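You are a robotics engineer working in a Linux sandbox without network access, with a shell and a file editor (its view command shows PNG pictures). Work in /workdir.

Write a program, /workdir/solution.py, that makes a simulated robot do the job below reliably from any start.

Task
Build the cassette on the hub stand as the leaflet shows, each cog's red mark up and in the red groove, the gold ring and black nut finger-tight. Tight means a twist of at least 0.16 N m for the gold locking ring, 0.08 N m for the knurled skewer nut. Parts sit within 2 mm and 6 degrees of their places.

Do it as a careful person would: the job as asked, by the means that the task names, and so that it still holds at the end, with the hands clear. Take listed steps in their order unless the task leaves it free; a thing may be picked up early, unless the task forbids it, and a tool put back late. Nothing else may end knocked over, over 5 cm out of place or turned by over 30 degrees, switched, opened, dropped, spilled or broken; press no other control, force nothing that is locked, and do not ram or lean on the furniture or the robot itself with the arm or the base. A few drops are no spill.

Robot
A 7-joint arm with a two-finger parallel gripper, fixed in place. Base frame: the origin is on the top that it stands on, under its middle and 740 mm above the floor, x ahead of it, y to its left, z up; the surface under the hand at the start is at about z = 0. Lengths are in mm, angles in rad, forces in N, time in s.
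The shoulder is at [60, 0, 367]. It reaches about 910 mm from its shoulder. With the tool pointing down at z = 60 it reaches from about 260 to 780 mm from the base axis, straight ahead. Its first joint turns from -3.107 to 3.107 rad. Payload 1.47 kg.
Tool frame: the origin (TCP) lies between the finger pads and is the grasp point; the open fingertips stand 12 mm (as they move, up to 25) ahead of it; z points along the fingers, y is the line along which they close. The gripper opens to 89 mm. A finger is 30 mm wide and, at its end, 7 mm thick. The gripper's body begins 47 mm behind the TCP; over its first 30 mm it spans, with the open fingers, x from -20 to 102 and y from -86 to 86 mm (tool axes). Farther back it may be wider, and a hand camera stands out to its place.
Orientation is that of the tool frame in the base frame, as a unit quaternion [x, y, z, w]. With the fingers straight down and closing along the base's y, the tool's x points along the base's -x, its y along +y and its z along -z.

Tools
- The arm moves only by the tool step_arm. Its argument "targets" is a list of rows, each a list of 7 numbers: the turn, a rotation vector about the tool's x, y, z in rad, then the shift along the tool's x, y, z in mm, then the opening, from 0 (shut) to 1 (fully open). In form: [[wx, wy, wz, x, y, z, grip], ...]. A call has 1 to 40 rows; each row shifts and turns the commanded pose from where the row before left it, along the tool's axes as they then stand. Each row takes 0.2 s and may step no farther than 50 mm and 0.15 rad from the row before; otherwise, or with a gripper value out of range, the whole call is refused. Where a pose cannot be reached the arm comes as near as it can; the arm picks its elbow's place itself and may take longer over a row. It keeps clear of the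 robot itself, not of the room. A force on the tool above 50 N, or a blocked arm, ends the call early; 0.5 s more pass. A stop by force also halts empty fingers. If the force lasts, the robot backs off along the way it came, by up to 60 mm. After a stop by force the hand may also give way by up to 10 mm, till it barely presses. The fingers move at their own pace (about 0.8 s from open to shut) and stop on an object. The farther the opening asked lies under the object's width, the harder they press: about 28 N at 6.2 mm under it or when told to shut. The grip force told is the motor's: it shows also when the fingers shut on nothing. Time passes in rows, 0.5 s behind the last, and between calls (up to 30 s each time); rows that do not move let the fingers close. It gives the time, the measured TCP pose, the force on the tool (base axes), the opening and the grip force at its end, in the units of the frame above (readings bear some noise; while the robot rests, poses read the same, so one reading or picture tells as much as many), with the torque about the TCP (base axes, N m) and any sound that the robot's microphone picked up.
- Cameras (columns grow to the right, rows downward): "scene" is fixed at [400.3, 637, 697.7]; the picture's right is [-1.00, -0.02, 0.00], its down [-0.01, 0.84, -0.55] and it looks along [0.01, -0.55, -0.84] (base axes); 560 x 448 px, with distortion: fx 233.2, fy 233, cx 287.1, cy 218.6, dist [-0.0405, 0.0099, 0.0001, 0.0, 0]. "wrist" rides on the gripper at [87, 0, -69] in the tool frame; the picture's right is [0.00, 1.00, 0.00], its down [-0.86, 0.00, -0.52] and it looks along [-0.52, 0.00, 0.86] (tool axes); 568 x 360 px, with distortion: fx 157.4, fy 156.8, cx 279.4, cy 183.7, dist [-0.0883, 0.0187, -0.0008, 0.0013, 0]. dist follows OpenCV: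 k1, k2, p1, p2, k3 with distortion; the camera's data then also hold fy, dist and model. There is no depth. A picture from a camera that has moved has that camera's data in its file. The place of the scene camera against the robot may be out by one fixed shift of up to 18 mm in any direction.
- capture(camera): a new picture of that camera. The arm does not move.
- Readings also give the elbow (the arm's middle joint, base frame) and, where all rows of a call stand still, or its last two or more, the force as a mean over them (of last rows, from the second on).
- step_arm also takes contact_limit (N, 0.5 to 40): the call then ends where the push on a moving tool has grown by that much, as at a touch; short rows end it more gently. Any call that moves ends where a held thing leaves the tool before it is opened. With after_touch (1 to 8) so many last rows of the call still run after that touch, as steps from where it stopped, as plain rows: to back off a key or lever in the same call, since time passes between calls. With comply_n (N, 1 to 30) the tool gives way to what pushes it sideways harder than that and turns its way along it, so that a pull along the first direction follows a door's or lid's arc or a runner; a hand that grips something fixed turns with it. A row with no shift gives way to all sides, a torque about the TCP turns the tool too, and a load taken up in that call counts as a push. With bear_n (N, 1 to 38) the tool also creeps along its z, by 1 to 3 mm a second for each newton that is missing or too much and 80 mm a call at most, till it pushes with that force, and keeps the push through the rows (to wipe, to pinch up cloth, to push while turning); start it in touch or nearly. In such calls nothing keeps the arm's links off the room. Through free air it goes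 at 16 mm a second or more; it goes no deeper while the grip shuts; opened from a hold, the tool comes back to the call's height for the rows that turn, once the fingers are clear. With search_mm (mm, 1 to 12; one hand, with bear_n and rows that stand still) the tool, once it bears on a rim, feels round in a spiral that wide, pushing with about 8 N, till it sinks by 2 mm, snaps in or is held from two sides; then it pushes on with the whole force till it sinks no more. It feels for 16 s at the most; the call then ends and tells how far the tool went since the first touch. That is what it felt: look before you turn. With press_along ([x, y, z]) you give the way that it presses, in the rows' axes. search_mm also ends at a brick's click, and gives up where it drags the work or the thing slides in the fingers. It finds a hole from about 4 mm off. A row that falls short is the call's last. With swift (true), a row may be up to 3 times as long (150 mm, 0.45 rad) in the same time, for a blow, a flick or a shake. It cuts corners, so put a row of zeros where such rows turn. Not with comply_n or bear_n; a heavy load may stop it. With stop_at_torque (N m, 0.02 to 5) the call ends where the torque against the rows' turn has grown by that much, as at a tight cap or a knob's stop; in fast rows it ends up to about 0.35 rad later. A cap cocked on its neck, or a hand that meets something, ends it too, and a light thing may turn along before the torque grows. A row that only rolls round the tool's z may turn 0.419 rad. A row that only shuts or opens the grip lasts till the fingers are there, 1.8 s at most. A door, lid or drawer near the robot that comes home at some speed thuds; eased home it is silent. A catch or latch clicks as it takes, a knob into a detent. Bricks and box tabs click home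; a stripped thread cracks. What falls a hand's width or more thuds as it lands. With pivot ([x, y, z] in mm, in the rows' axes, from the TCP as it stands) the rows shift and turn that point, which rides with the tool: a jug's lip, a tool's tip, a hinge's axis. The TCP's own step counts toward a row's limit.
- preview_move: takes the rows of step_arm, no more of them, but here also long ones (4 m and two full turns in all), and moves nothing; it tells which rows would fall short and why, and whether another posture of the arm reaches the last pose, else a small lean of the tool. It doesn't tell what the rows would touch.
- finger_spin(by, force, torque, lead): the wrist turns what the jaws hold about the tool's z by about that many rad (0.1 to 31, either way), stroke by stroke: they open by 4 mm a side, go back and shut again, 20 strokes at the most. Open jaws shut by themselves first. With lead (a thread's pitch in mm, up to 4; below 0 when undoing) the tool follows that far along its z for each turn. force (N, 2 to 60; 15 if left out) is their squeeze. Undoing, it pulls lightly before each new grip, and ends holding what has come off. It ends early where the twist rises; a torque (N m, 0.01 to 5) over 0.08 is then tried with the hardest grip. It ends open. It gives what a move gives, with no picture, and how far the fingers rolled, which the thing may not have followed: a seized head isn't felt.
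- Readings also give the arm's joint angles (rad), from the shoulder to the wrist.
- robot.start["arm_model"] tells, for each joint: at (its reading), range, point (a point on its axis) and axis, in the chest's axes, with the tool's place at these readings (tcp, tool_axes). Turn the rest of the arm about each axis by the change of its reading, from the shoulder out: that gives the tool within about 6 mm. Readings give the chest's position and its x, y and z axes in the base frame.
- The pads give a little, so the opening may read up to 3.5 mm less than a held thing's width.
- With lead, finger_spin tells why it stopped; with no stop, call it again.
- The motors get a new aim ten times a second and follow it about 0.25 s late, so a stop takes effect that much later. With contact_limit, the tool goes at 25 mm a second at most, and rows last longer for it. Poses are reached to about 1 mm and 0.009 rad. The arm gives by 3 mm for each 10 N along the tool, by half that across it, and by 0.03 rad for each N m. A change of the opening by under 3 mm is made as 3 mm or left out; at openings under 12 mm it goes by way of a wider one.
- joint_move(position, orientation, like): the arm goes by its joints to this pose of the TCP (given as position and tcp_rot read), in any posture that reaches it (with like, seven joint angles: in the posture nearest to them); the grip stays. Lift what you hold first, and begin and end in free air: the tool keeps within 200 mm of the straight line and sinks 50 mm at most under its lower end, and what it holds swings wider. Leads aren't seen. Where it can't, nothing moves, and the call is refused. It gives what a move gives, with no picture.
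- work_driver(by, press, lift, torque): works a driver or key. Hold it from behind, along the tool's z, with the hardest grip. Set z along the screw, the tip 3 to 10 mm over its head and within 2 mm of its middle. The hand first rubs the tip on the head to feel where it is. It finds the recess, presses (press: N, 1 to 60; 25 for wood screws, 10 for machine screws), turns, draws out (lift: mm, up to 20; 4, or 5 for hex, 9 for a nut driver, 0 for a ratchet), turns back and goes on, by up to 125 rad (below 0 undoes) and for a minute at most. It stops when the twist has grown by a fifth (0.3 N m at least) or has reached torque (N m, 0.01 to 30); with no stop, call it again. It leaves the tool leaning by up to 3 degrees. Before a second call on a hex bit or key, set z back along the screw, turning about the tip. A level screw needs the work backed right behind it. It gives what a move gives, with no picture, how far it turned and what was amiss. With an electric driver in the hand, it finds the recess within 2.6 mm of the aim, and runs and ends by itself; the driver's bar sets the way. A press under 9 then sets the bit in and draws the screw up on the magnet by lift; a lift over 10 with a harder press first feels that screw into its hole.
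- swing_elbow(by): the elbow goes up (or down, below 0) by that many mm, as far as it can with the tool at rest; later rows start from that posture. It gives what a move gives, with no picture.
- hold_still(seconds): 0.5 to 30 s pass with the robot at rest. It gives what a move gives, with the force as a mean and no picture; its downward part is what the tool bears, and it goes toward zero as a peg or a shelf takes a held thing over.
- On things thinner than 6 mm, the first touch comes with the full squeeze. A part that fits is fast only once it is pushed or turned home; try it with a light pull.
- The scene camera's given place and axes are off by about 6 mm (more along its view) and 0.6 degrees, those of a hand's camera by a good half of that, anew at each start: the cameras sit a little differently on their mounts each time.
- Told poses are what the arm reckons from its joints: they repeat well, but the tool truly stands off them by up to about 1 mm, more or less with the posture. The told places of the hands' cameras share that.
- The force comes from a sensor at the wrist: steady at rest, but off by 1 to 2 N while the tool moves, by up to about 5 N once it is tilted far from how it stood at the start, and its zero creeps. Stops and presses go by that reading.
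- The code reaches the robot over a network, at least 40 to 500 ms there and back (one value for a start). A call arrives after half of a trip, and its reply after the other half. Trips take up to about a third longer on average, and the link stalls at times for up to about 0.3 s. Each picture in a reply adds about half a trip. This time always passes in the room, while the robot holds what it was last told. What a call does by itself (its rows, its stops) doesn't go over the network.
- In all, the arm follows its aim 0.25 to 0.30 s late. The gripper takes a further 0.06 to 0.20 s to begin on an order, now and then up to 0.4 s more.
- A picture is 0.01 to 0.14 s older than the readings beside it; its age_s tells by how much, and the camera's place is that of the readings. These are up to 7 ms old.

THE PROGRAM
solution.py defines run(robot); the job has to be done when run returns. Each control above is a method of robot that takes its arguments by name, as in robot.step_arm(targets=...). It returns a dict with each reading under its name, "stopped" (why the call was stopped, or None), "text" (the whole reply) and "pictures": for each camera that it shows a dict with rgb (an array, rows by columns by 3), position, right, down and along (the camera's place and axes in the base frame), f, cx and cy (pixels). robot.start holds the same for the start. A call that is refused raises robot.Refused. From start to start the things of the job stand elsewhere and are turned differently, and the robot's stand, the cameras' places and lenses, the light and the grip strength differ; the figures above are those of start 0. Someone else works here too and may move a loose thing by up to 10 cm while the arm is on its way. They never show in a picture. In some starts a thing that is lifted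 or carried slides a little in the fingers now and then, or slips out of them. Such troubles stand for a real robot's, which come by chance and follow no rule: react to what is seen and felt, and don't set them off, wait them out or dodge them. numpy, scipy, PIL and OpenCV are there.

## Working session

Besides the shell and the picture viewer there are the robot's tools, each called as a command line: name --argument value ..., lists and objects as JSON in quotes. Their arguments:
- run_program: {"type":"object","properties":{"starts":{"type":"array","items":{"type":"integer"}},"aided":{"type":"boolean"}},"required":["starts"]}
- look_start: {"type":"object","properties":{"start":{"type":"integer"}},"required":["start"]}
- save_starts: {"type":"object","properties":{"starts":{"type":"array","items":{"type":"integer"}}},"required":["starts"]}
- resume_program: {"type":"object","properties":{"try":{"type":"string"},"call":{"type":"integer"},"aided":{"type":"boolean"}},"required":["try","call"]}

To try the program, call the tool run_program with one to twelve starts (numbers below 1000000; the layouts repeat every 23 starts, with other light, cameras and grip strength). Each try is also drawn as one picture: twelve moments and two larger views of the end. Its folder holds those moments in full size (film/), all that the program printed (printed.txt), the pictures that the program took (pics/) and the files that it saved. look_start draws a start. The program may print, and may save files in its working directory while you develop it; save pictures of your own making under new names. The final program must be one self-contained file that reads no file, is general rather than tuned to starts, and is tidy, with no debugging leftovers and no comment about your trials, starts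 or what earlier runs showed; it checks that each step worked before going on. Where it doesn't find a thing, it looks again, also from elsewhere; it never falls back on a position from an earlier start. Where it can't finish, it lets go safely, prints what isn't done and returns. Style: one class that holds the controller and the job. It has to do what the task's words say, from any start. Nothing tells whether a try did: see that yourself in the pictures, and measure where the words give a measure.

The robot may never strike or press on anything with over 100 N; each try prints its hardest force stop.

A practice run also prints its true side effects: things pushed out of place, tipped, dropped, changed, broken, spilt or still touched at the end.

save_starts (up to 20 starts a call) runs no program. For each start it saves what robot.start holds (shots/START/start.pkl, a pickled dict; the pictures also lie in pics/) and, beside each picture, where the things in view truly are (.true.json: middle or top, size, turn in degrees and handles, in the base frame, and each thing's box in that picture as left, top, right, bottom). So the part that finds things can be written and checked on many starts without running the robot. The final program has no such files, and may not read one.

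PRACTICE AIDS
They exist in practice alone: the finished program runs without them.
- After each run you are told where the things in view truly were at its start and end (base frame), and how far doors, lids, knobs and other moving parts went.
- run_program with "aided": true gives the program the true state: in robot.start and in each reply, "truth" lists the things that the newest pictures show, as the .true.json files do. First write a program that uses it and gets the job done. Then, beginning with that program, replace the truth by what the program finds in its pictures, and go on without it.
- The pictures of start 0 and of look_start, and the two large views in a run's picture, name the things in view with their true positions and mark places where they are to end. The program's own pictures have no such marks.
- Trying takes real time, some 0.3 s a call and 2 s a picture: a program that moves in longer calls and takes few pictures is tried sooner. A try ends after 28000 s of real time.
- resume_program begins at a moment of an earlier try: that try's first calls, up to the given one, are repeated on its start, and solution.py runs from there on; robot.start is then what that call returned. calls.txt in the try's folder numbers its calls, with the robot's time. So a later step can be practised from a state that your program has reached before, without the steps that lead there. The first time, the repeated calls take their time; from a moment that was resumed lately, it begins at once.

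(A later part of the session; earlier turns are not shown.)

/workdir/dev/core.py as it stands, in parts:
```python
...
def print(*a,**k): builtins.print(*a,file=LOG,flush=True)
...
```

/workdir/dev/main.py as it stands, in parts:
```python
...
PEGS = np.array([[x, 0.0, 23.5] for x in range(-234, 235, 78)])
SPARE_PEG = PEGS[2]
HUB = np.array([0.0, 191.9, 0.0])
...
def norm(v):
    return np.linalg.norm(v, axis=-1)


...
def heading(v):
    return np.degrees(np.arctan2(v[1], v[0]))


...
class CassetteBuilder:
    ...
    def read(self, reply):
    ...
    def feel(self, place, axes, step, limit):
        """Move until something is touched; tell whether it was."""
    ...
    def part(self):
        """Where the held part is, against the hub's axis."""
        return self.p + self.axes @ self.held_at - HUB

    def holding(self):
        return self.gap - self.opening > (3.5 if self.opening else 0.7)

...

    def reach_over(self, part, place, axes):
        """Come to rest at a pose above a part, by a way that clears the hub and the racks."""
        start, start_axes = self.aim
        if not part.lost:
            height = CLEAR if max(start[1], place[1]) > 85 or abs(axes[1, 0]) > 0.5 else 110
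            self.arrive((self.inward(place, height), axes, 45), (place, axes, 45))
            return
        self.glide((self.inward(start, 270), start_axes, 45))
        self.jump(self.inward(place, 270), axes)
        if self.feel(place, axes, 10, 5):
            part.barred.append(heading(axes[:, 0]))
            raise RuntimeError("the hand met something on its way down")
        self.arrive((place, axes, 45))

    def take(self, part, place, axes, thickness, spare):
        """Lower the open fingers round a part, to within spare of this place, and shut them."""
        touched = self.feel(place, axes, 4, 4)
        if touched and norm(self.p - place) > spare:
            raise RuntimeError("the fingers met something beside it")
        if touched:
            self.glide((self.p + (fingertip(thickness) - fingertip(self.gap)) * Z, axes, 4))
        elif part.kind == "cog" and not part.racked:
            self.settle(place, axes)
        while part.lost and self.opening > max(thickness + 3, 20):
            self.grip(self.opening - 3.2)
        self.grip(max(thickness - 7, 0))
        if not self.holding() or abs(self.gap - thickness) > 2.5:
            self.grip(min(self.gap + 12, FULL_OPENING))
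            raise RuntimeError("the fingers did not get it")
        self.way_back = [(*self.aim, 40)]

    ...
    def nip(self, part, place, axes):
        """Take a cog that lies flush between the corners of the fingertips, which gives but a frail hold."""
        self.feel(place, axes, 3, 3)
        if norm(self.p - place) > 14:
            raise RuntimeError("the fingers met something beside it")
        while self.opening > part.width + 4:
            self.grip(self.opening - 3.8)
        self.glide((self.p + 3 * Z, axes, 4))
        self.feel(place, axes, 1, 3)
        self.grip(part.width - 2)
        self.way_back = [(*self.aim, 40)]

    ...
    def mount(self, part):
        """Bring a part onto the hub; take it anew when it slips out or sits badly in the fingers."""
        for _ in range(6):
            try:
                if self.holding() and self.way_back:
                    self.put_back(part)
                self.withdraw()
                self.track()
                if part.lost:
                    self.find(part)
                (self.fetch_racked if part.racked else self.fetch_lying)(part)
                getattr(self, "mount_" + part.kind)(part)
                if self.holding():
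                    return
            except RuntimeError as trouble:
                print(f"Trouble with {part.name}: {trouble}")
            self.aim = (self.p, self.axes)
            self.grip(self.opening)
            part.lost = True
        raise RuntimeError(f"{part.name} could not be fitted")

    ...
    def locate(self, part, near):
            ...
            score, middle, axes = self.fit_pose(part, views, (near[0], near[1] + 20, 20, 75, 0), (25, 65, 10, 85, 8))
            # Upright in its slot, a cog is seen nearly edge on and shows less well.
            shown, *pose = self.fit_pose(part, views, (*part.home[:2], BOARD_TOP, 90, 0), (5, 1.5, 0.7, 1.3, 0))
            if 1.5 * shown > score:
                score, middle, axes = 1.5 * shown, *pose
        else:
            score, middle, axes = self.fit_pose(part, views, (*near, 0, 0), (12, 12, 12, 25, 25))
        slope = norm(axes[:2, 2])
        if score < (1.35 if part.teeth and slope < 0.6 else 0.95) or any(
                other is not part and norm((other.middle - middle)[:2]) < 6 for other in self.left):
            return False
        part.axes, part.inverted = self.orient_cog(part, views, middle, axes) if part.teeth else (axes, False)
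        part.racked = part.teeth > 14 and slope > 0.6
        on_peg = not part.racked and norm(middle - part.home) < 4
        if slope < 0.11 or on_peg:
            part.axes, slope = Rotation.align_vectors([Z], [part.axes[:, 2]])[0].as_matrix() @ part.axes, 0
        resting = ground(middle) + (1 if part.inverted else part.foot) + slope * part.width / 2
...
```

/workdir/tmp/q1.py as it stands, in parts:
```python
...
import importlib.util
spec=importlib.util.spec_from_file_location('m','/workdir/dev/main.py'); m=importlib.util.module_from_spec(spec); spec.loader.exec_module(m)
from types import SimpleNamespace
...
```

```bash
cd /workdir && python3 - <<'E'
s=open('dev/main.py').read()
def rep(a,b):
    global s
    assert s.count(a)==1,a
    s=s.replace(a,b)
rep("SPARE_PEG = PEGS[2]","SPARE_PEG = PEGS[3]")
rep('''    def reach_over(self, part, place, axes):
''','''    def descend(self, part, place, axes, step, limit, spare):
        """Lower the open hand to within spare of a pose at a part; tell whether it touched something."""
        touched = self.feel(place, axes, step, limit)
        if touched and norm(self.p - place) > spare:
            part.barred.append(heading(axes[:, 0]))
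            raise RuntimeError("the hand met something on its way down")
        return touched

    def reach_over(self, part, place, axes):
''')
rep('''        if self.feel(place, axes, 10, 5):
            part.barred.append(heading(axes[:, 0]))
            raise RuntimeError("the hand met something on its way down")
''','''        self.descend(part, place, axes, 10, 5, 0)
''')
rep('''        touched = self.feel(place, axes, 4, 4)
        if touched and norm(self.p - place) > spare:
            raise RuntimeError("the fingers met something beside it")
        if touched:
''','''        if self.descend(part, place, axes, 4, 4, spare):
''')
rep('''        self.feel(place, axes, 3, 3)
        if norm(self.p - place) > 14:
            raise RuntimeError("the fingers met something beside it")
''','''        self.descend(part, place, axes, 3, 3, 14)
''')
rep("score < (1.35 if","score < (1.8 if")
rep('''        for _ in range(6):
            try:
                if self.holding() and self.way_back:''','''        for _ in range(8):
            try:
                if self.holding() and self.way_back:''')
open('dev/main.py','w').write(s)
e=open('dev/e13.py').read().replace("K[4]","K[6]")
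open('dev/e13.py','w').write(e)
E
grep -h "^FIT" runs/06[0-3]*/log.txt | awk '{print $2, $NF}' | tr -d ')' | awk '$2>0.8||$2<-0.8{print $1}' | sort -n | tr '\n' ' '
cat dev/main.py dev/wrap.py dev/e13.py > solution.py
```

```text
1.06 1.12 1.19 1.2 1.21 1.22 1.23 1.25 1.25 1.33 1.34 1.34 1.34 1.36 1.37 1.37 1.37 1.38 1.38 1.38 1.39 1.39 1.39 1.4 1.4 1.4 1.41 1.41 1.41 1.41 1.42 1.43 1.44 1.44 1.45 1.46 1.47 1.53 1.53 1.54 1.56 1.57 1.58 1.6 1.67 2.25 2.37 2.44 2.45 2.47 2.47 2.49 2.49 2.51 2.51 2.52 2.52 2.57 2.58 2.59 2.63 2.65 2.66 2.67 2.74 2.74 2.75 2.76 2.77 2.77 2.79 2.82 2.84 3.01 3.03 3.03 3.07 3.08 3.09 3.15 3.16 3.16 3.2 3.22 3.26 3.31 3.31 3.33 3.38 3.38 3.39 3.4 3.4 3.42 3.42 3.44 3.45 3.46 3.48 3.53 3.54 3.55 3.56 3.58 3.64 
```

```bash
cd /workdir && python3 - <<'E'
import glob,re
for f in sorted(glob.glob('runs/0[4-6]*/log.txt')):
    L=open(f).read().split('\n'); tag=''
    for i,l in enumerate(L):
        if l.startswith('=='): tag=l
        if l.startswith('FOUND') and 'cog' in tag:
            fits=[x for x in L[max(0,i-2):i] if x.startswith('FIT')]
            if not fits: continue
            sc=float(fits[0].split()[1]); nz=float(l.split(' n (')[1].split(')')[0].split()[2]) if ' n (' in l else 1
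            if sc<2.1 and abs(nz)>.8: print(f[5:18],tag[3:20],sc,l[:150])
E
```

```text
041_start35/l the 16-tooth cog 1.84 FOUND (63.8 63.1 20.3) n (0.15 -0.15 0.98) mark (-0.28 -0.95 -0.10) ['eighteen (60.9 66.5 13.0) yaw 1 tilt 0', 'sixteen t(59.9 73.5 15.0) yaw 1 tilt 0
041_start35/l the 16-tooth cog 1.85 FOUND (64.0 64.2 20.8) n (0.14 -0.18 0.97) mark (-0.26 -0.96 -0.13) ['eighteen (60.9 67.5 13.0) yaw 1 tilt 0', 'sixteen t(58.9 73.5 15.0) yaw -0 tilt 
041_start35/l the 16-tooth cog 1.88 FOUND (61.5 63.5 20.0) n (0.12 -0.16 0.98) mark (-0.27 -0.96 -0.13) ['eighteen (58.9 67.5 13.0) yaw -0 tilt 0', 'sixteen t(57.9 73.5 15.0) yaw -0 tilt
062_start177/ the 16-tooth cog 1.58 FOUND (-201.4 165.2 35.7) n (-0.17 -0.14 0.98) mark (-0.43 0.90 0.05) []
062_start177/ the 16-tooth cog 1.67 FOUND (-197.3 164.7 51.0) n (-0.14 0.01 0.99) mark (-0.03 1.00 -0.01) ['eighteen (-204.3 158.1 50.0) yaw 180 tilt 90']
062_start177/ the 16-tooth cog 1.56 FOUND (-196.8 164.9 51.3) n (-0.12 -0.01 0.99) mark (-0.03 1.00 0.00) ['eighteen (-204.3 158.1 50.0) yaw 180 tilt 90']
062_start177/ the 16-tooth cog 1.53 FOUND (-196.7 164.7 51.5) n (-0.13 -0.00 0.99) mark (-0.03 1.00 -0.00) ['eighteen (-204.3 158.1 50.0) yaw 180 tilt 90']
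062_start177/ the 16-tooth cog 1.54 FOUND (-197.2 164.8 50.8) n (-0.14 -0.01 0.99) mark (-0.02 1.00 0.01) ['eighteen (-204.3 158.1 50.0) yaw 180 tilt 90']
062_start179/ the 16-tooth cog 1.45 FOUND (-67.3 5.5 37.2) n (0.32 0.36 0.87) mark (0.30 0.84 -0.46) []
062_start182/ the 16-tooth cog 1.43 FOUND (-212.9 157.6 28.3) n (-0.34 -0.29 0.90) mark (0.63 0.64 0.44) []
062_start182/ the 16-tooth cog 1.47 FOUND (-204.2 164.3 49.0) n (-0.03 -0.39 0.92) mark (-0.22 0.90 0.37) []
062_start182/ the 16-tooth cog 1.57 FOUND (-207.3 172.9 73.1) n (-0.43 -0.28 0.86) mark (0.61 0.61 0.51) []
062_start182/ the 16-tooth cog 1.53 FOUND (-200.5 177.0 93.8) n (-0.42 -0.26 0.87) mark (0.13 0.93 0.34) []
062_start186/ the 16-tooth cog 1.6 FOUND (-212.3 188.4 44.2) n (0.44 -0.05 -0.89) mark (0.26 -0.95 0.18) []
063_start176/ the 18-tooth cog 1.4 FOUND (-202.7 160.5 47.5) n (-0.03 -0.46 0.89) mark (-0.08 0.89 0.46) []
```

run_program --starts '[176,179,182,186]' --aided true

```text
start 176: the program ran to its end; ended at 654 s after 354 calls; force stops 0; side effects: cog spacer on the floor; picture: runs/064_start176/film.png
truly, at the start (base frame, mm): cog spacer middle [333.0, -81.0, 24.0], turned -2.0 degrees; thirty two tooth cog middle [779.0, 158.0, 78.0], turned 178.0 degrees; cog spacer middle [411.0, -83.0, 24.0], turned -2.0 degrees; twenty eight tooth cog middle [369.0, 170.0, 70.0], turned 178.0 degrees; cog spacer middle [489.0, -86.0, 24.0], turned -2.0 degrees; twenty four tooth cog middle [777.0, 112.0, 62.0], turned 178.0 degrees; cog spacer middle [567.0, -88.0, 24.0], turned -2.0 degrees; twenty one tooth cog middle [367.0, 123.0, 56.0], turned 178.0 degrees; cog spacer middle [645.0, -90.0, 24.0], turned -2.0 degrees; eighteen tooth cog middle [366.0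, 76.0, 50.0], turned 178.0 degrees; cog spacer middle [723.0, -92.0, 24.0], turned -2.0 degrees; sixteen tooth cog middle [776.0, 65.0, 46.0], turned 178.0 degrees; fourteen tooth cog middle [769.0, -13.0, 21.0], turned -27.0 degrees; twelve tooth cog middle [369.0, -2.0, 22.0], turned 38.0 degrees; gold locking ring middle [474.0, -15.0, 25.0], turned -2.0 degrees; knurled skewer nut middle [526.0, -7.0, 22.0], turned -109.0 degrees
truly, at the end (base frame, mm): cog spacer middle [333.0, -81.0, 24.0], turned -2.0 degrees; thirty two tooth cog middle [778.0, 158.0, 79.0], turned 178.0 degrees; cog spacer middle [411.0, -83.0, 24.0], turned -2.0 degrees; twenty eight tooth cog middle [369.0, 170.0, 70.0], turned 178.0 degrees; cog spacer middle [489.0, -86.0, 24.0], turned -2.0 degrees; twenty four tooth cog middle [777.0, 112.0, 62.0], turned 178.0 degrees; twenty one tooth cog middle [367.0, 123.0, 56.0], turned 178.0 degrees; cog spacer middle [645.0, -90.0, 24.0], turned -2.0 degrees; eighteen tooth cog middle [572.0, 104.0, 127.0], turned -2.0 degrees; cog spacer middle [723.0, -92.0, 24.0], turned -2.0 degrees; sixteen tooth cog middle [572.0, 104.0, 129.0], turned -1.0 degrees; fourteen tooth cog middle [572.0, 104.0, 160.0], turned -2.0 degrees; twelve tooth cog middle [370.0, -3.0, 22.0], turned 39.0 degrees; gold locking ring middle [474.0, -15.0, 25.0], turned -2.0 degrees; knurled skewer nut middle [526.0, -7.0, 22.0], turned -109.0 degrees

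start 179: the program ran to its end; ended at 682 s after 332 calls; force stops 0; side effects: cog spacer on the floor; picture: runs/064_start179/film.png
truly, at the start (base frame, mm): cog spacer middle [347.0, -181.0, 24.0], turned 3.0 degrees; thirty two tooth cog middle [772.0, 93.0, 78.0], turned -177.0 degrees; cog spacer middle [425.0, -177.0, 24.0], turned 3.0 degrees; twenty eight tooth cog middle [363.0, 72.0, 70.0], turned -177.0 degrees; cog spacer middle [503.0, -173.0, 24.0], turned 3.0 degrees; twenty four tooth cog middle [775.0, 47.0, 62.0], turned -177.0 degrees; cog spacer middle [581.0, -169.0, 24.0], turned 3.0 degrees; twenty one tooth cog middle [365.0, 25.0, 56.0], turned -177.0 degrees; cog spacer middle [659.0, -165.0, 24.0], turned 3.0 degrees; eighteen tooth cog middle [368.0, -22.0, 50.0], turned -177.0 degrees; cog spacer middle [736.0, -161.0, 24.0], turned 3.0 degrees; sixteen tooth cog middle [777.0, 0.0, 46.0], turned -177.0 degrees; cog spacer middle [814.0, -156.0, 24.0], turned 3.0 degrees; fourteen tooth cog middle [776.0, -78.0, 21.0], turned -22.0 degrees; twelve tooth cog middle [377.0, -99.0, 22.0], turned 43.0 degrees; gold locking ring middle [482.0, -104.0, 25.0], turned 3.0 degrees
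truly, at the end (base frame, mm): cog spacer middle [347.0, -181.0, 24.0], turned 3.0 degrees; thirty two tooth cog middle [772.0, 93.0, 79.0], turned -177.0 degrees; cog spacer middle [425.0, -177.0, 24.0], turned 3.0 degrees; twenty eight tooth cog middle [363.0, 72.0, 70.0], turned -177.0 degrees; cog spacer middle [503.0, -173.0, 24.0], turned 3.0 degrees; twenty four tooth cog middle [775.0, 45.0, 62.0], turned -177.0 degrees; twenty one tooth cog middle [365.0, 25.0, 56.0], turned -177.0 degrees; cog spacer middle [659.0, -165.0, 24.0], turned 3.0 degrees; eighteen tooth cog middle [571.0, 23.0, 127.0], turned 3.0 degrees; cog spacer middle [737.0, -161.0, 24.0], turned 3.0 degrees; sixteen tooth cog middle [787.0, -43.0, 20.0], turned -174.0 degrees; cog spacer middle [814.0, -156.0, 24.0], turned 3.0 degrees; fourteen tooth cog middle [776.0, -78.0, 21.0], turned -22.0 degrees; twelve tooth cog middle [379.0, -107.0, 22.0], turned 41.0 degrees; gold locking ring middle [482.0, -104.0, 25.0], turned 3.0 degrees; knurled skewer nut middle [608.0, -76.0, 22.0], turned -6.0 degrees

start 182: the program ran to its end; ended at 677 s after 341 calls; force stops 0; side effects: cog spacer on the floor; picture: runs/064_start182/film.png
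truly, at the start (base frame, mm): cog spacer middle [334.0, 78.0, 24.0], turned 39.0 degrees; thirty two tooth cog middle [518.0, 550.0, 78.0], turned -141.0 degrees; cog spacer middle [395.0, 127.0, 24.0], turned 39.0 degrees; twenty eight tooth cog middle [199.0, 292.0, 70.0], turned -141.0 degrees; cog spacer middle [456.0, 176.0, 24.0], turned 39.0 degrees; twenty four tooth cog middle [547.0, 513.0, 62.0], turned -141.0 degrees; cog spacer middle [516.0, 225.0, 24.0], turned 39.0 degrees; twenty one tooth cog middle [228.0, 255.0, 56.0], turned -141.0 degrees; cog spacer middle [577.0, 274.0, 24.0], turned 39.0 degrees; eighteen tooth cog middle [258.0, 219.0, 50.0], turned -141.0 degrees; cog spacer middle [638.0, 323.0, 24.0], turned 39.0 degrees; sixteen tooth cog middle [577.0, 477.0, 46.0], turned -141.0 degrees; cog spacer middle [698.0, 372.0, 24.0], turned 39.0 degrees; fourteen tooth cog middle [622.0, 413.0, 21.0], turned 14.0 degrees; twelve tooth cog middle [311.0, 162.0, 22.0], turned 79.0 degrees; gold locking ring middle [399.0, 220.0, 25.0], turned 39.0 degrees
truly, at the end (base frame, mm): cog spacer middle [334.0, 78.0, 24.0], turned 39.0 degrees; thirty two tooth cog middle [518.0, 550.0, 79.0], turned -141.0 degrees; cog spacer middle [395.0, 127.0, 24.0], turned 39.0 degrees; twenty eight tooth cog middle [199.0, 292.0, 70.0], turned -141.0 degrees; cog spacer middle [456.0, 176.0, 24.0], turned 39.0 degrees; twenty four tooth cog middle [547.0, 513.0, 62.0], turned -141.0 degrees; twenty one tooth cog middle [228.0, 255.0, 56.0], turned -141.0 degrees; cog spacer middle [577.0, 274.0, 24.0], turned 39.0 degrees; eighteen tooth cog middle [396.0, 375.0, 127.0], turned 39.0 degrees; cog spacer middle [638.0, 323.0, 24.0], turned 39.0 degrees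; sixteen tooth cog middle [396.0, 374.0, 129.0], turned 38.0 degrees; cog spacer middle [698.0, 372.0, 24.0], turned 39.0 degrees; fourteen tooth cog middle [396.0, 374.0, 131.0], turned 39.0 degrees; twelve tooth cog middle [311.0, 162.0, 22.0], turned 80.0 degrees; gold locking ring middle [399.0, 220.0, 25.0], turned 39.0 degrees; knurled skewer nut middle [530.0, 390.0, 22.0], turned -44.0 degrees

start 186: the program ran to its end; ended at 816 s after 443 calls; force stops 0; side effects: cog spacer on the floor; picture: runs/064_start186/film.png
truly, at the start (base frame, mm): cog spacer middle [296.0, -106.0, 24.0], turned -4.0 degrees; thirty two tooth cog middle [752.0, 115.0, 78.0], turned 176.0 degrees; cog spacer middle [374.0, -111.0, 24.0], turned -4.0 degrees; twenty eight tooth cog middle [343.0, 143.0, 70.0], turned 176.0 degrees; cog spacer middle [452.0, -117.0, 24.0], turned -4.0 degrees; twenty four tooth cog middle [748.0, 68.0, 62.0], turned 176.0 degrees; cog spacer middle [529.0, -122.0, 24.0], turned -4.0 degrees; twenty one tooth cog middle [339.0, 97.0, 56.0], turned 176.0 degrees; cog spacer middle [607.0, -128.0, 24.0], turned -4.0 degrees; eighteen tooth cog middle [336.0, 50.0, 50.0], turned 176.0 degrees; cog spacer middle [685.0, -133.0, 24.0], turned -4.0 degrees; sixteen tooth cog middle [745.0, 21.0, 46.0], turned 176.0 degrees; cog spacer middle [763.0, -139.0, 24.0], turned -4.0 degrees; fourteen tooth cog middle [735.0, -56.0, 21.0], turned -29.0 degrees; twelve tooth cog middle [336.0, -28.0, 22.0], turned 36.0 degrees; gold locking ring middle [440.0, -46.0, 25.0], turned -4.0 degrees
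truly, at the end (base frame, mm): cog spacer middle [296.0, -106.0, 24.0], turned -4.0 degrees; thirty two tooth cog middle [751.0, 115.0, 79.0], turned 176.0 degrees; cog spacer middle [374.0, -111.0, 24.0], turned -4.0 degrees; twenty eight tooth cog middle [343.0, 144.0, 70.0], turned 176.0 degrees; cog spacer middle [452.0, -117.0, 24.0], turned -4.0 degrees; twenty four tooth cog middle [748.0, 68.0, 62.0], turned 176.0 degrees; twenty one tooth cog middle [339.0, 97.0, 56.0], turned 176.0 degrees; cog spacer middle [607.0, -128.0, 24.0], turned -4.0 degrees; eighteen tooth cog middle [543.0, 70.0, 127.0], turned -4.0 degrees; cog spacer middle [685.0, -133.0, 24.0], turned -4.0 degrees; sixteen tooth cog middle [543.0, 69.0, 129.0], turned -5.0 degrees; cog spacer middle [763.0, -139.0, 24.0], turned -4.0 degrees; fourteen tooth cog middle [543.0, 69.0, 131.0], turned -4.0 degrees; twelve tooth cog middle [336.0, -28.0, 22.0], turned 36.0 degrees; gold locking ring middle [440.0, -46.0, 25.0], turned -4.0 degrees; knurled skewer nut middle [569.0, -72.0, 22.0], turned 145.0 degrees
```

```bash
cd /workdir && for s in 176 179 182 186; do echo "## $s"; grep -E "PRINT|RES|FOUND" runs/064_start$s/log.txt | cut -c1-170; done; grep -B3 "PRINT Trouble with the 16" runs/064_start179/log.txt | cut -c1-150
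```

```text
## 176
FOUND (-218.3 110.4 23.1) n (-0.17 0.20 0.96) mark (-0.00 0.98 -0.21) ['eighteen (-218.1 110.1 23.0) yaw 162 tilt 165']
PRINT Trouble with the 18-tooth cog: it has to be taken anew
FOUND (11.0 -7.2 22.2) n (0.21 -0.12 0.97) mark (-0.60 -0.80 0.03) ['eighteen (11.0 -6.8 23.0) yaw -37 tilt 15']
RES ok 18
FOUND (200.5 120.7 27.3) n (0.00 0.00 1.00) mark (0.00 1.00 -0.00) ['sixteen t(199.7 121.2 26.0) yaw 180 tilt 175']
PRINT Trouble with the 16-tooth cog: it has to be taken anew
FOUND (-0.1 -0.7 23.2) n (0.00 -0.00 1.00) mark (-1.00 -0.06 -0.00) ['sixteen t(-0.1 -0.1 23.0) yaw -86 tilt 0']
RES ok 16
PRINT Trouble with the 14-tooth cog: it has to be taken anew
FOUND (1.1 4.8 24.3) n (0.03 0.12 0.99) mark (-0.43 -0.89 0.12) ['fourteen (1.7 4.9 25.0) yaw -179 tilt 173']
PRINT Trouble with the 14-tooth cog: it has to be taken anew
FOUND (2.4 3.9 24.1) n (0.00 0.00 1.00) mark (0.76 -0.65 0.00) ['fourteen (2.8 4.0 24.0) yaw 50 tilt 6']
RES ok 14
## 179
FOUND (-209.2 135.2 23.8) n (-0.01 -0.28 0.96) mark (-0.19 0.94 0.27) ['eighteen (-210.6 135.3 24.0) yaw 171 tilt 163']
PRINT Trouble with the 18-tooth cog: it has to be taken anew
FOUND (6.2 -7.1 22.8) n (0.19 -0.17 0.97) mark (-0.98 -0.02 0.19) ['eighteen (6.1 -6.5 23.0) yaw -91 tilt 15']
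RES ok 18
FOUND (212.7 114.9 21.1) n (0.07 0.23 0.97) mark (0.32 0.92 -0.24) ['sixteen t(211.9 114.6 20.0) yaw -177 tilt 167']
PRINT Trouble with the 16-tooth cog: the hand met something on its way down
FOUND (212.9 114.3 21.0) n (0.09 0.21 0.97) mark (0.32 0.92 -0.23) ['sixteen t(211.9 114.6 20.0) yaw -177 tilt 167']
PRINT Trouble with the 16-tooth cog: the hand met something on its way down
FOUND (212.8 114.6 20.8) n (0.10 0.21 0.97) mark (0.32 0.92 -0.23) ['sixteen t(211.9 114.6 20.0) yaw -177 tilt 167']
PRINT Trouble with the 16-tooth cog: the hand met something on its way down
FOUND (212.9 114.5 20.9) n (0.09 0.21 0.97) mark (0.32 0.92 -0.23) ['sixteen t(211.9 114.6 20.0) yaw -177 tilt 167']
PRINT Trouble with the 16-tooth cog: the hand met something on its way down
FOUND (213.1 114.8 21.5) n (0.10 0.23 0.97) mark (0.31 0.92 -0.25) ['sixteen t(211.9 114.6 20.0) yaw -177 tilt 167']
PRINT Trouble with the 16-tooth cog: the hand met something on its way down
FOUND (213.0 114.6 21.3) n (0.09 0.23 0.97) mark (0.32 0.92 -0.24) ['sixteen t(211.9 114.6 20.0) yaw -177 tilt 167']
PRINT Trouble with the 16-tooth cog: the hand met something on its way down
FOUND (213.2 114.8 21.5) n (0.09 0.23 0.97) mark (0.32 0.92 -0.25) ['sixteen t(211.9 114.6 20.0) yaw -177 tilt 167']
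PRINT Trouble with the 16-tooth cog: the hand met something on its way down
FOUND (212.9 114.7 21.1) n (0.09 0.22 0.97) mark (0.32 0.92 -0.23) ['sixteen t(211.9 114.6 20.0) yaw -177 tilt 167']
PRINT Trouble with the 16-tooth cog: the hand met something on its way down
RES FAIL 16 the 16-tooth cog could not be fitted
## 182
FOUND (-216.2 111.6 21.8) n (-0.13 0.19 0.97) mark (0.06 0.98 -0.18) ['eighteen (-216.7 111.0 23.0) yaw 158 tilt 165']
PRINT Trouble with the 18-tooth cog: it has to be taken anew
FOUND (-6.0 -8.4 23.4) n (-0.16 -0.22 0.96) mark (-0.93 -0.31 -0.22) ['eighteen (-6.8 -8.1 23.0) yaw -70 tilt 16']
RES ok 18
FOUND (197.8 112.7 21.9) n (-0.04 0.25 0.97) mark (-0.06 0.96 -0.26) ['sixteen t(196.9 112.5 21.0) yaw 161 tilt 166']
PRINT Trouble with the 16-tooth cog: it has to be taken anew
FOUND (3.5 -0.3 21.8) n (0.26 -0.01 0.97) mark (-0.84 -0.49 0.22) ['sixteen t(3.7 0.1 23.0) yaw -61 tilt 14']
RES ok 16
PRINT Trouble with the 14-tooth cog: it has to be taken anew
FOUND (1.2 4.4 23.9) n (0.03 0.15 0.99) mark (-0.38 -0.91 0.15) ['fourteen (1.1 4.8 25.0) yaw -177 tilt 173']
PRINT Trouble with the 14-tooth cog: it has to be taken anew
FOUND (2.8 4.4 24.3) n (0.31 0.21 0.93) mark (0.80 -0.59 -0.13) ['fourteen (2.5 5.0 24.0) yaw 56 tilt 21']
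RES ok 14
## 186
FOUND (-204.3 119.1 27.3) n (0.00 -0.00 1.00) mark (0.02 1.00 0.00) ['eighteen (-204.0 119.3 27.0) yaw 159 tilt 177']
PRINT Trouble with the 18-tooth cog: it has to be taken anew
FOUND (-0.5 -1.3 23.6) n (-0.00 -0.00 1.00) mark (-0.87 -0.48 -0.00) ['eighteen (-0.2 -0.9 24.0) yaw -61 tilt 4']
RES ok 18
FOUND (194.6 121.7 25.7) n (0.01 -0.16 0.99) mark (0.03 0.99 0.16) ['sixteen t(194.8 120.9 26.0) yaw 178 tilt 175']
PRINT Trouble with the 16-tooth cog: it has to be taken anew
FOUND (-7.3 -1.3 23.0) n (-0.29 -0.04 0.96) mark (0.91 -0.31 0.27) ['sixteen t(-7.2 -1.3 23.0) yaw 73 tilt 17']
RES ok 16
PRINT Trouble with the 14-tooth cog: it has to be taken anew
FOUND (-18.3 29.3 20.9) n (-0.15 0.22 0.96) mark (-0.38 -0.91 0.15) ['fourteen (-17.3 29.0 21.0) yaw 133 tilt 165']
PRINT Trouble with the 14-tooth cog: the fingers did not get it
FOUND (-18.3 29.6 21.0) n (-0.13 0.23 0.96) mark (-0.38 -0.91 0.17) ['fourteen (-17.3 29.0 21.0) yaw 133 tilt 165']
PRINT Trouble with the 14-tooth cog: the fingers did not get it
FOUND (-18.2 29.4 20.8) n (-0.10 0.24 0.97) mark (-0.38 -0.91 0.18) ['fourteen (-17.3 29.0 21.0) yaw 133 tilt 165']
PRINT Trouble with the 14-tooth cog: the fingers did not get it
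FOUND (-19.9 28.7 20.8) n (-0.14 0.22 0.97) mark (-0.38 -0.91 0.15) ['fourteen (-19.3 28.9 20.0) yaw 133 tilt 166']
PRINT Trouble with the 14-tooth cog: it has to be taken anew
FOUND (-1.5 5.5 22.0) n (-0.06 0.29 0.95) mark (-0.37 -0.89 0.25) ['fourteen (-0.7 6.1 22.0) yaw -20 tilt 18']
RES ok 14
149 283s descend/feel P(211.8 115.0 57.4) e(0.0 -0.8 0.5) F(0.2 -0.5 0.4)  g 79.4 
150 284s reach_over P(211.4 115.0 56.9) e(-0.4 -0.8 0.0) F(0.1 -0.5 0.5)  g 79.4 
151 286s descend/feel P(212.2 114.7 48.6)  F(0.5 -0.4 0.9)  g 79.4 STOP
PRINT Trouble with the 16-tooth cog: the hand met something on its way down
--
175 341s descend/feel P(216.0 118.4 55.8) e(0.8 0.1 -0.7) F(0.2 -0.4 0.6)  g 79.4 
176 342s reach_over P(216.0 118.5 55.8) e(0.8 0.2 -0.7) F(0.2 -0.4 0.6)  g 79.4 
177 344s descend/feel P(216.3 118.5 47.5)  F(0.4 -0.3 1.0)  g 79.4 STOP
PRINT Trouble with the 16-tooth cog: the hand met something on its way down
--
199 383s reach_over P(135.1 19.8 269.6) e(0.1 -0.2 -0.4) F(0.1 -0.3 0.3)  g 79.4 
200 386s reach_over/jump P(153.7 114.1 269.8)  F(0.4 -0.9 1.6)  g 79.4 
201 395s descend/feel P(214.6 115.6 75.0)  F(-0.8 -1.0 3.3)  g 79.4 STOP
PRINT Trouble with the 16-tooth cog: the hand met something on its way down
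--
225 448s descend/feel P(215.6 118.8 56.4) e(0.4 0.3 -0.1) F(-0.0 -0.4 0.4)  g 79.4 
226 449s reach_over P(215.5 118.8 56.4) e(0.3 0.3 -0.1) F(0.0 -0.3 0.5)  g 79.4 
227 450s descend/feel P(216.1 118.4 47.2)  F(-0.4 -0.3 1.0)  g 79.4 STOP
PRINT Trouble with the 16-tooth cog: the hand met something on its way down
--
252 507s reach_over P(211.7 116.3 54.8) e(-0.6 1.1 -1.2) F(-0.1 -0.3 0.4)  g 79.4 
253 508s reach_over P(212.1 114.7 55.6) e(-0.2 -0.4 -0.4) F(-0.2 -0.3 0.1)  g 79.4 
254 509s descend/feel P(212.5 115.0 47.1)  F(-0.5 -0.4 1.5)  g 79.4 STOP
PRINT Trouble with the 16-tooth cog: the hand met something on its way down
--
278 565s descend/feel P(218.5 114.4 65.2) e(-0.6 0.8 -0.4) F(0.2 -0.4 1.4)  g 79.4 
279 566s reach_over P(218.4 114.5 65.3) e(-0.7 0.9 -0.3) F(0.1 -0.5 1.1)  g 79.4 
280 568s descend/feel P(219.1 112.3 49.6)  F(-0.5 -2.7 1.3)  g 79.1 STOP
PRINT Trouble with the 16-tooth cog: the hand met something on its way down
--
302 612s reach_over P(135.0 19.1 269.6) e(0.2 -0.4 -0.4) F(-0.1 -0.6 0.3)  g 79.4 
303 615s reach_over/jump P(154.1 114.8 269.6)  F(0.1 -1.2 1.3)  g 79.4 
304 624s descend/feel P(214.9 114.2 75.6)  F(0.2 -0.8 1.4)  g 79.4 STOP
PRINT Trouble with the 16-tooth cog: the hand met something on its way down
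--
328 677s descend/feel P(214.9 118.7 56.0) e(-0.3 0.0 -0.2) F(-0.2 -0.4 0.1)  g 79.4 
329 678s reach_over P(214.6 118.6 55.6) e(-0.6 -0.1 -0.6) F(-0.1 -0.6 0.4)  g 79.4 
330 679s descend/feel P(214.8 118.4 47.2)  F(-0.3 -0.5 0.9)  g 79.4 STOP
PRINT Trouble with the 16-tooth cog: the hand met something on its way down
```

```bash
cd /workdir && cp dev/main.py dev/main_v11.py && cp dev/main.py solution.py && python3 -c "import ast;ast.parse(open('solution.py').read())" && awk 'length>120' solution.py | wc -l
```

```text
0
```

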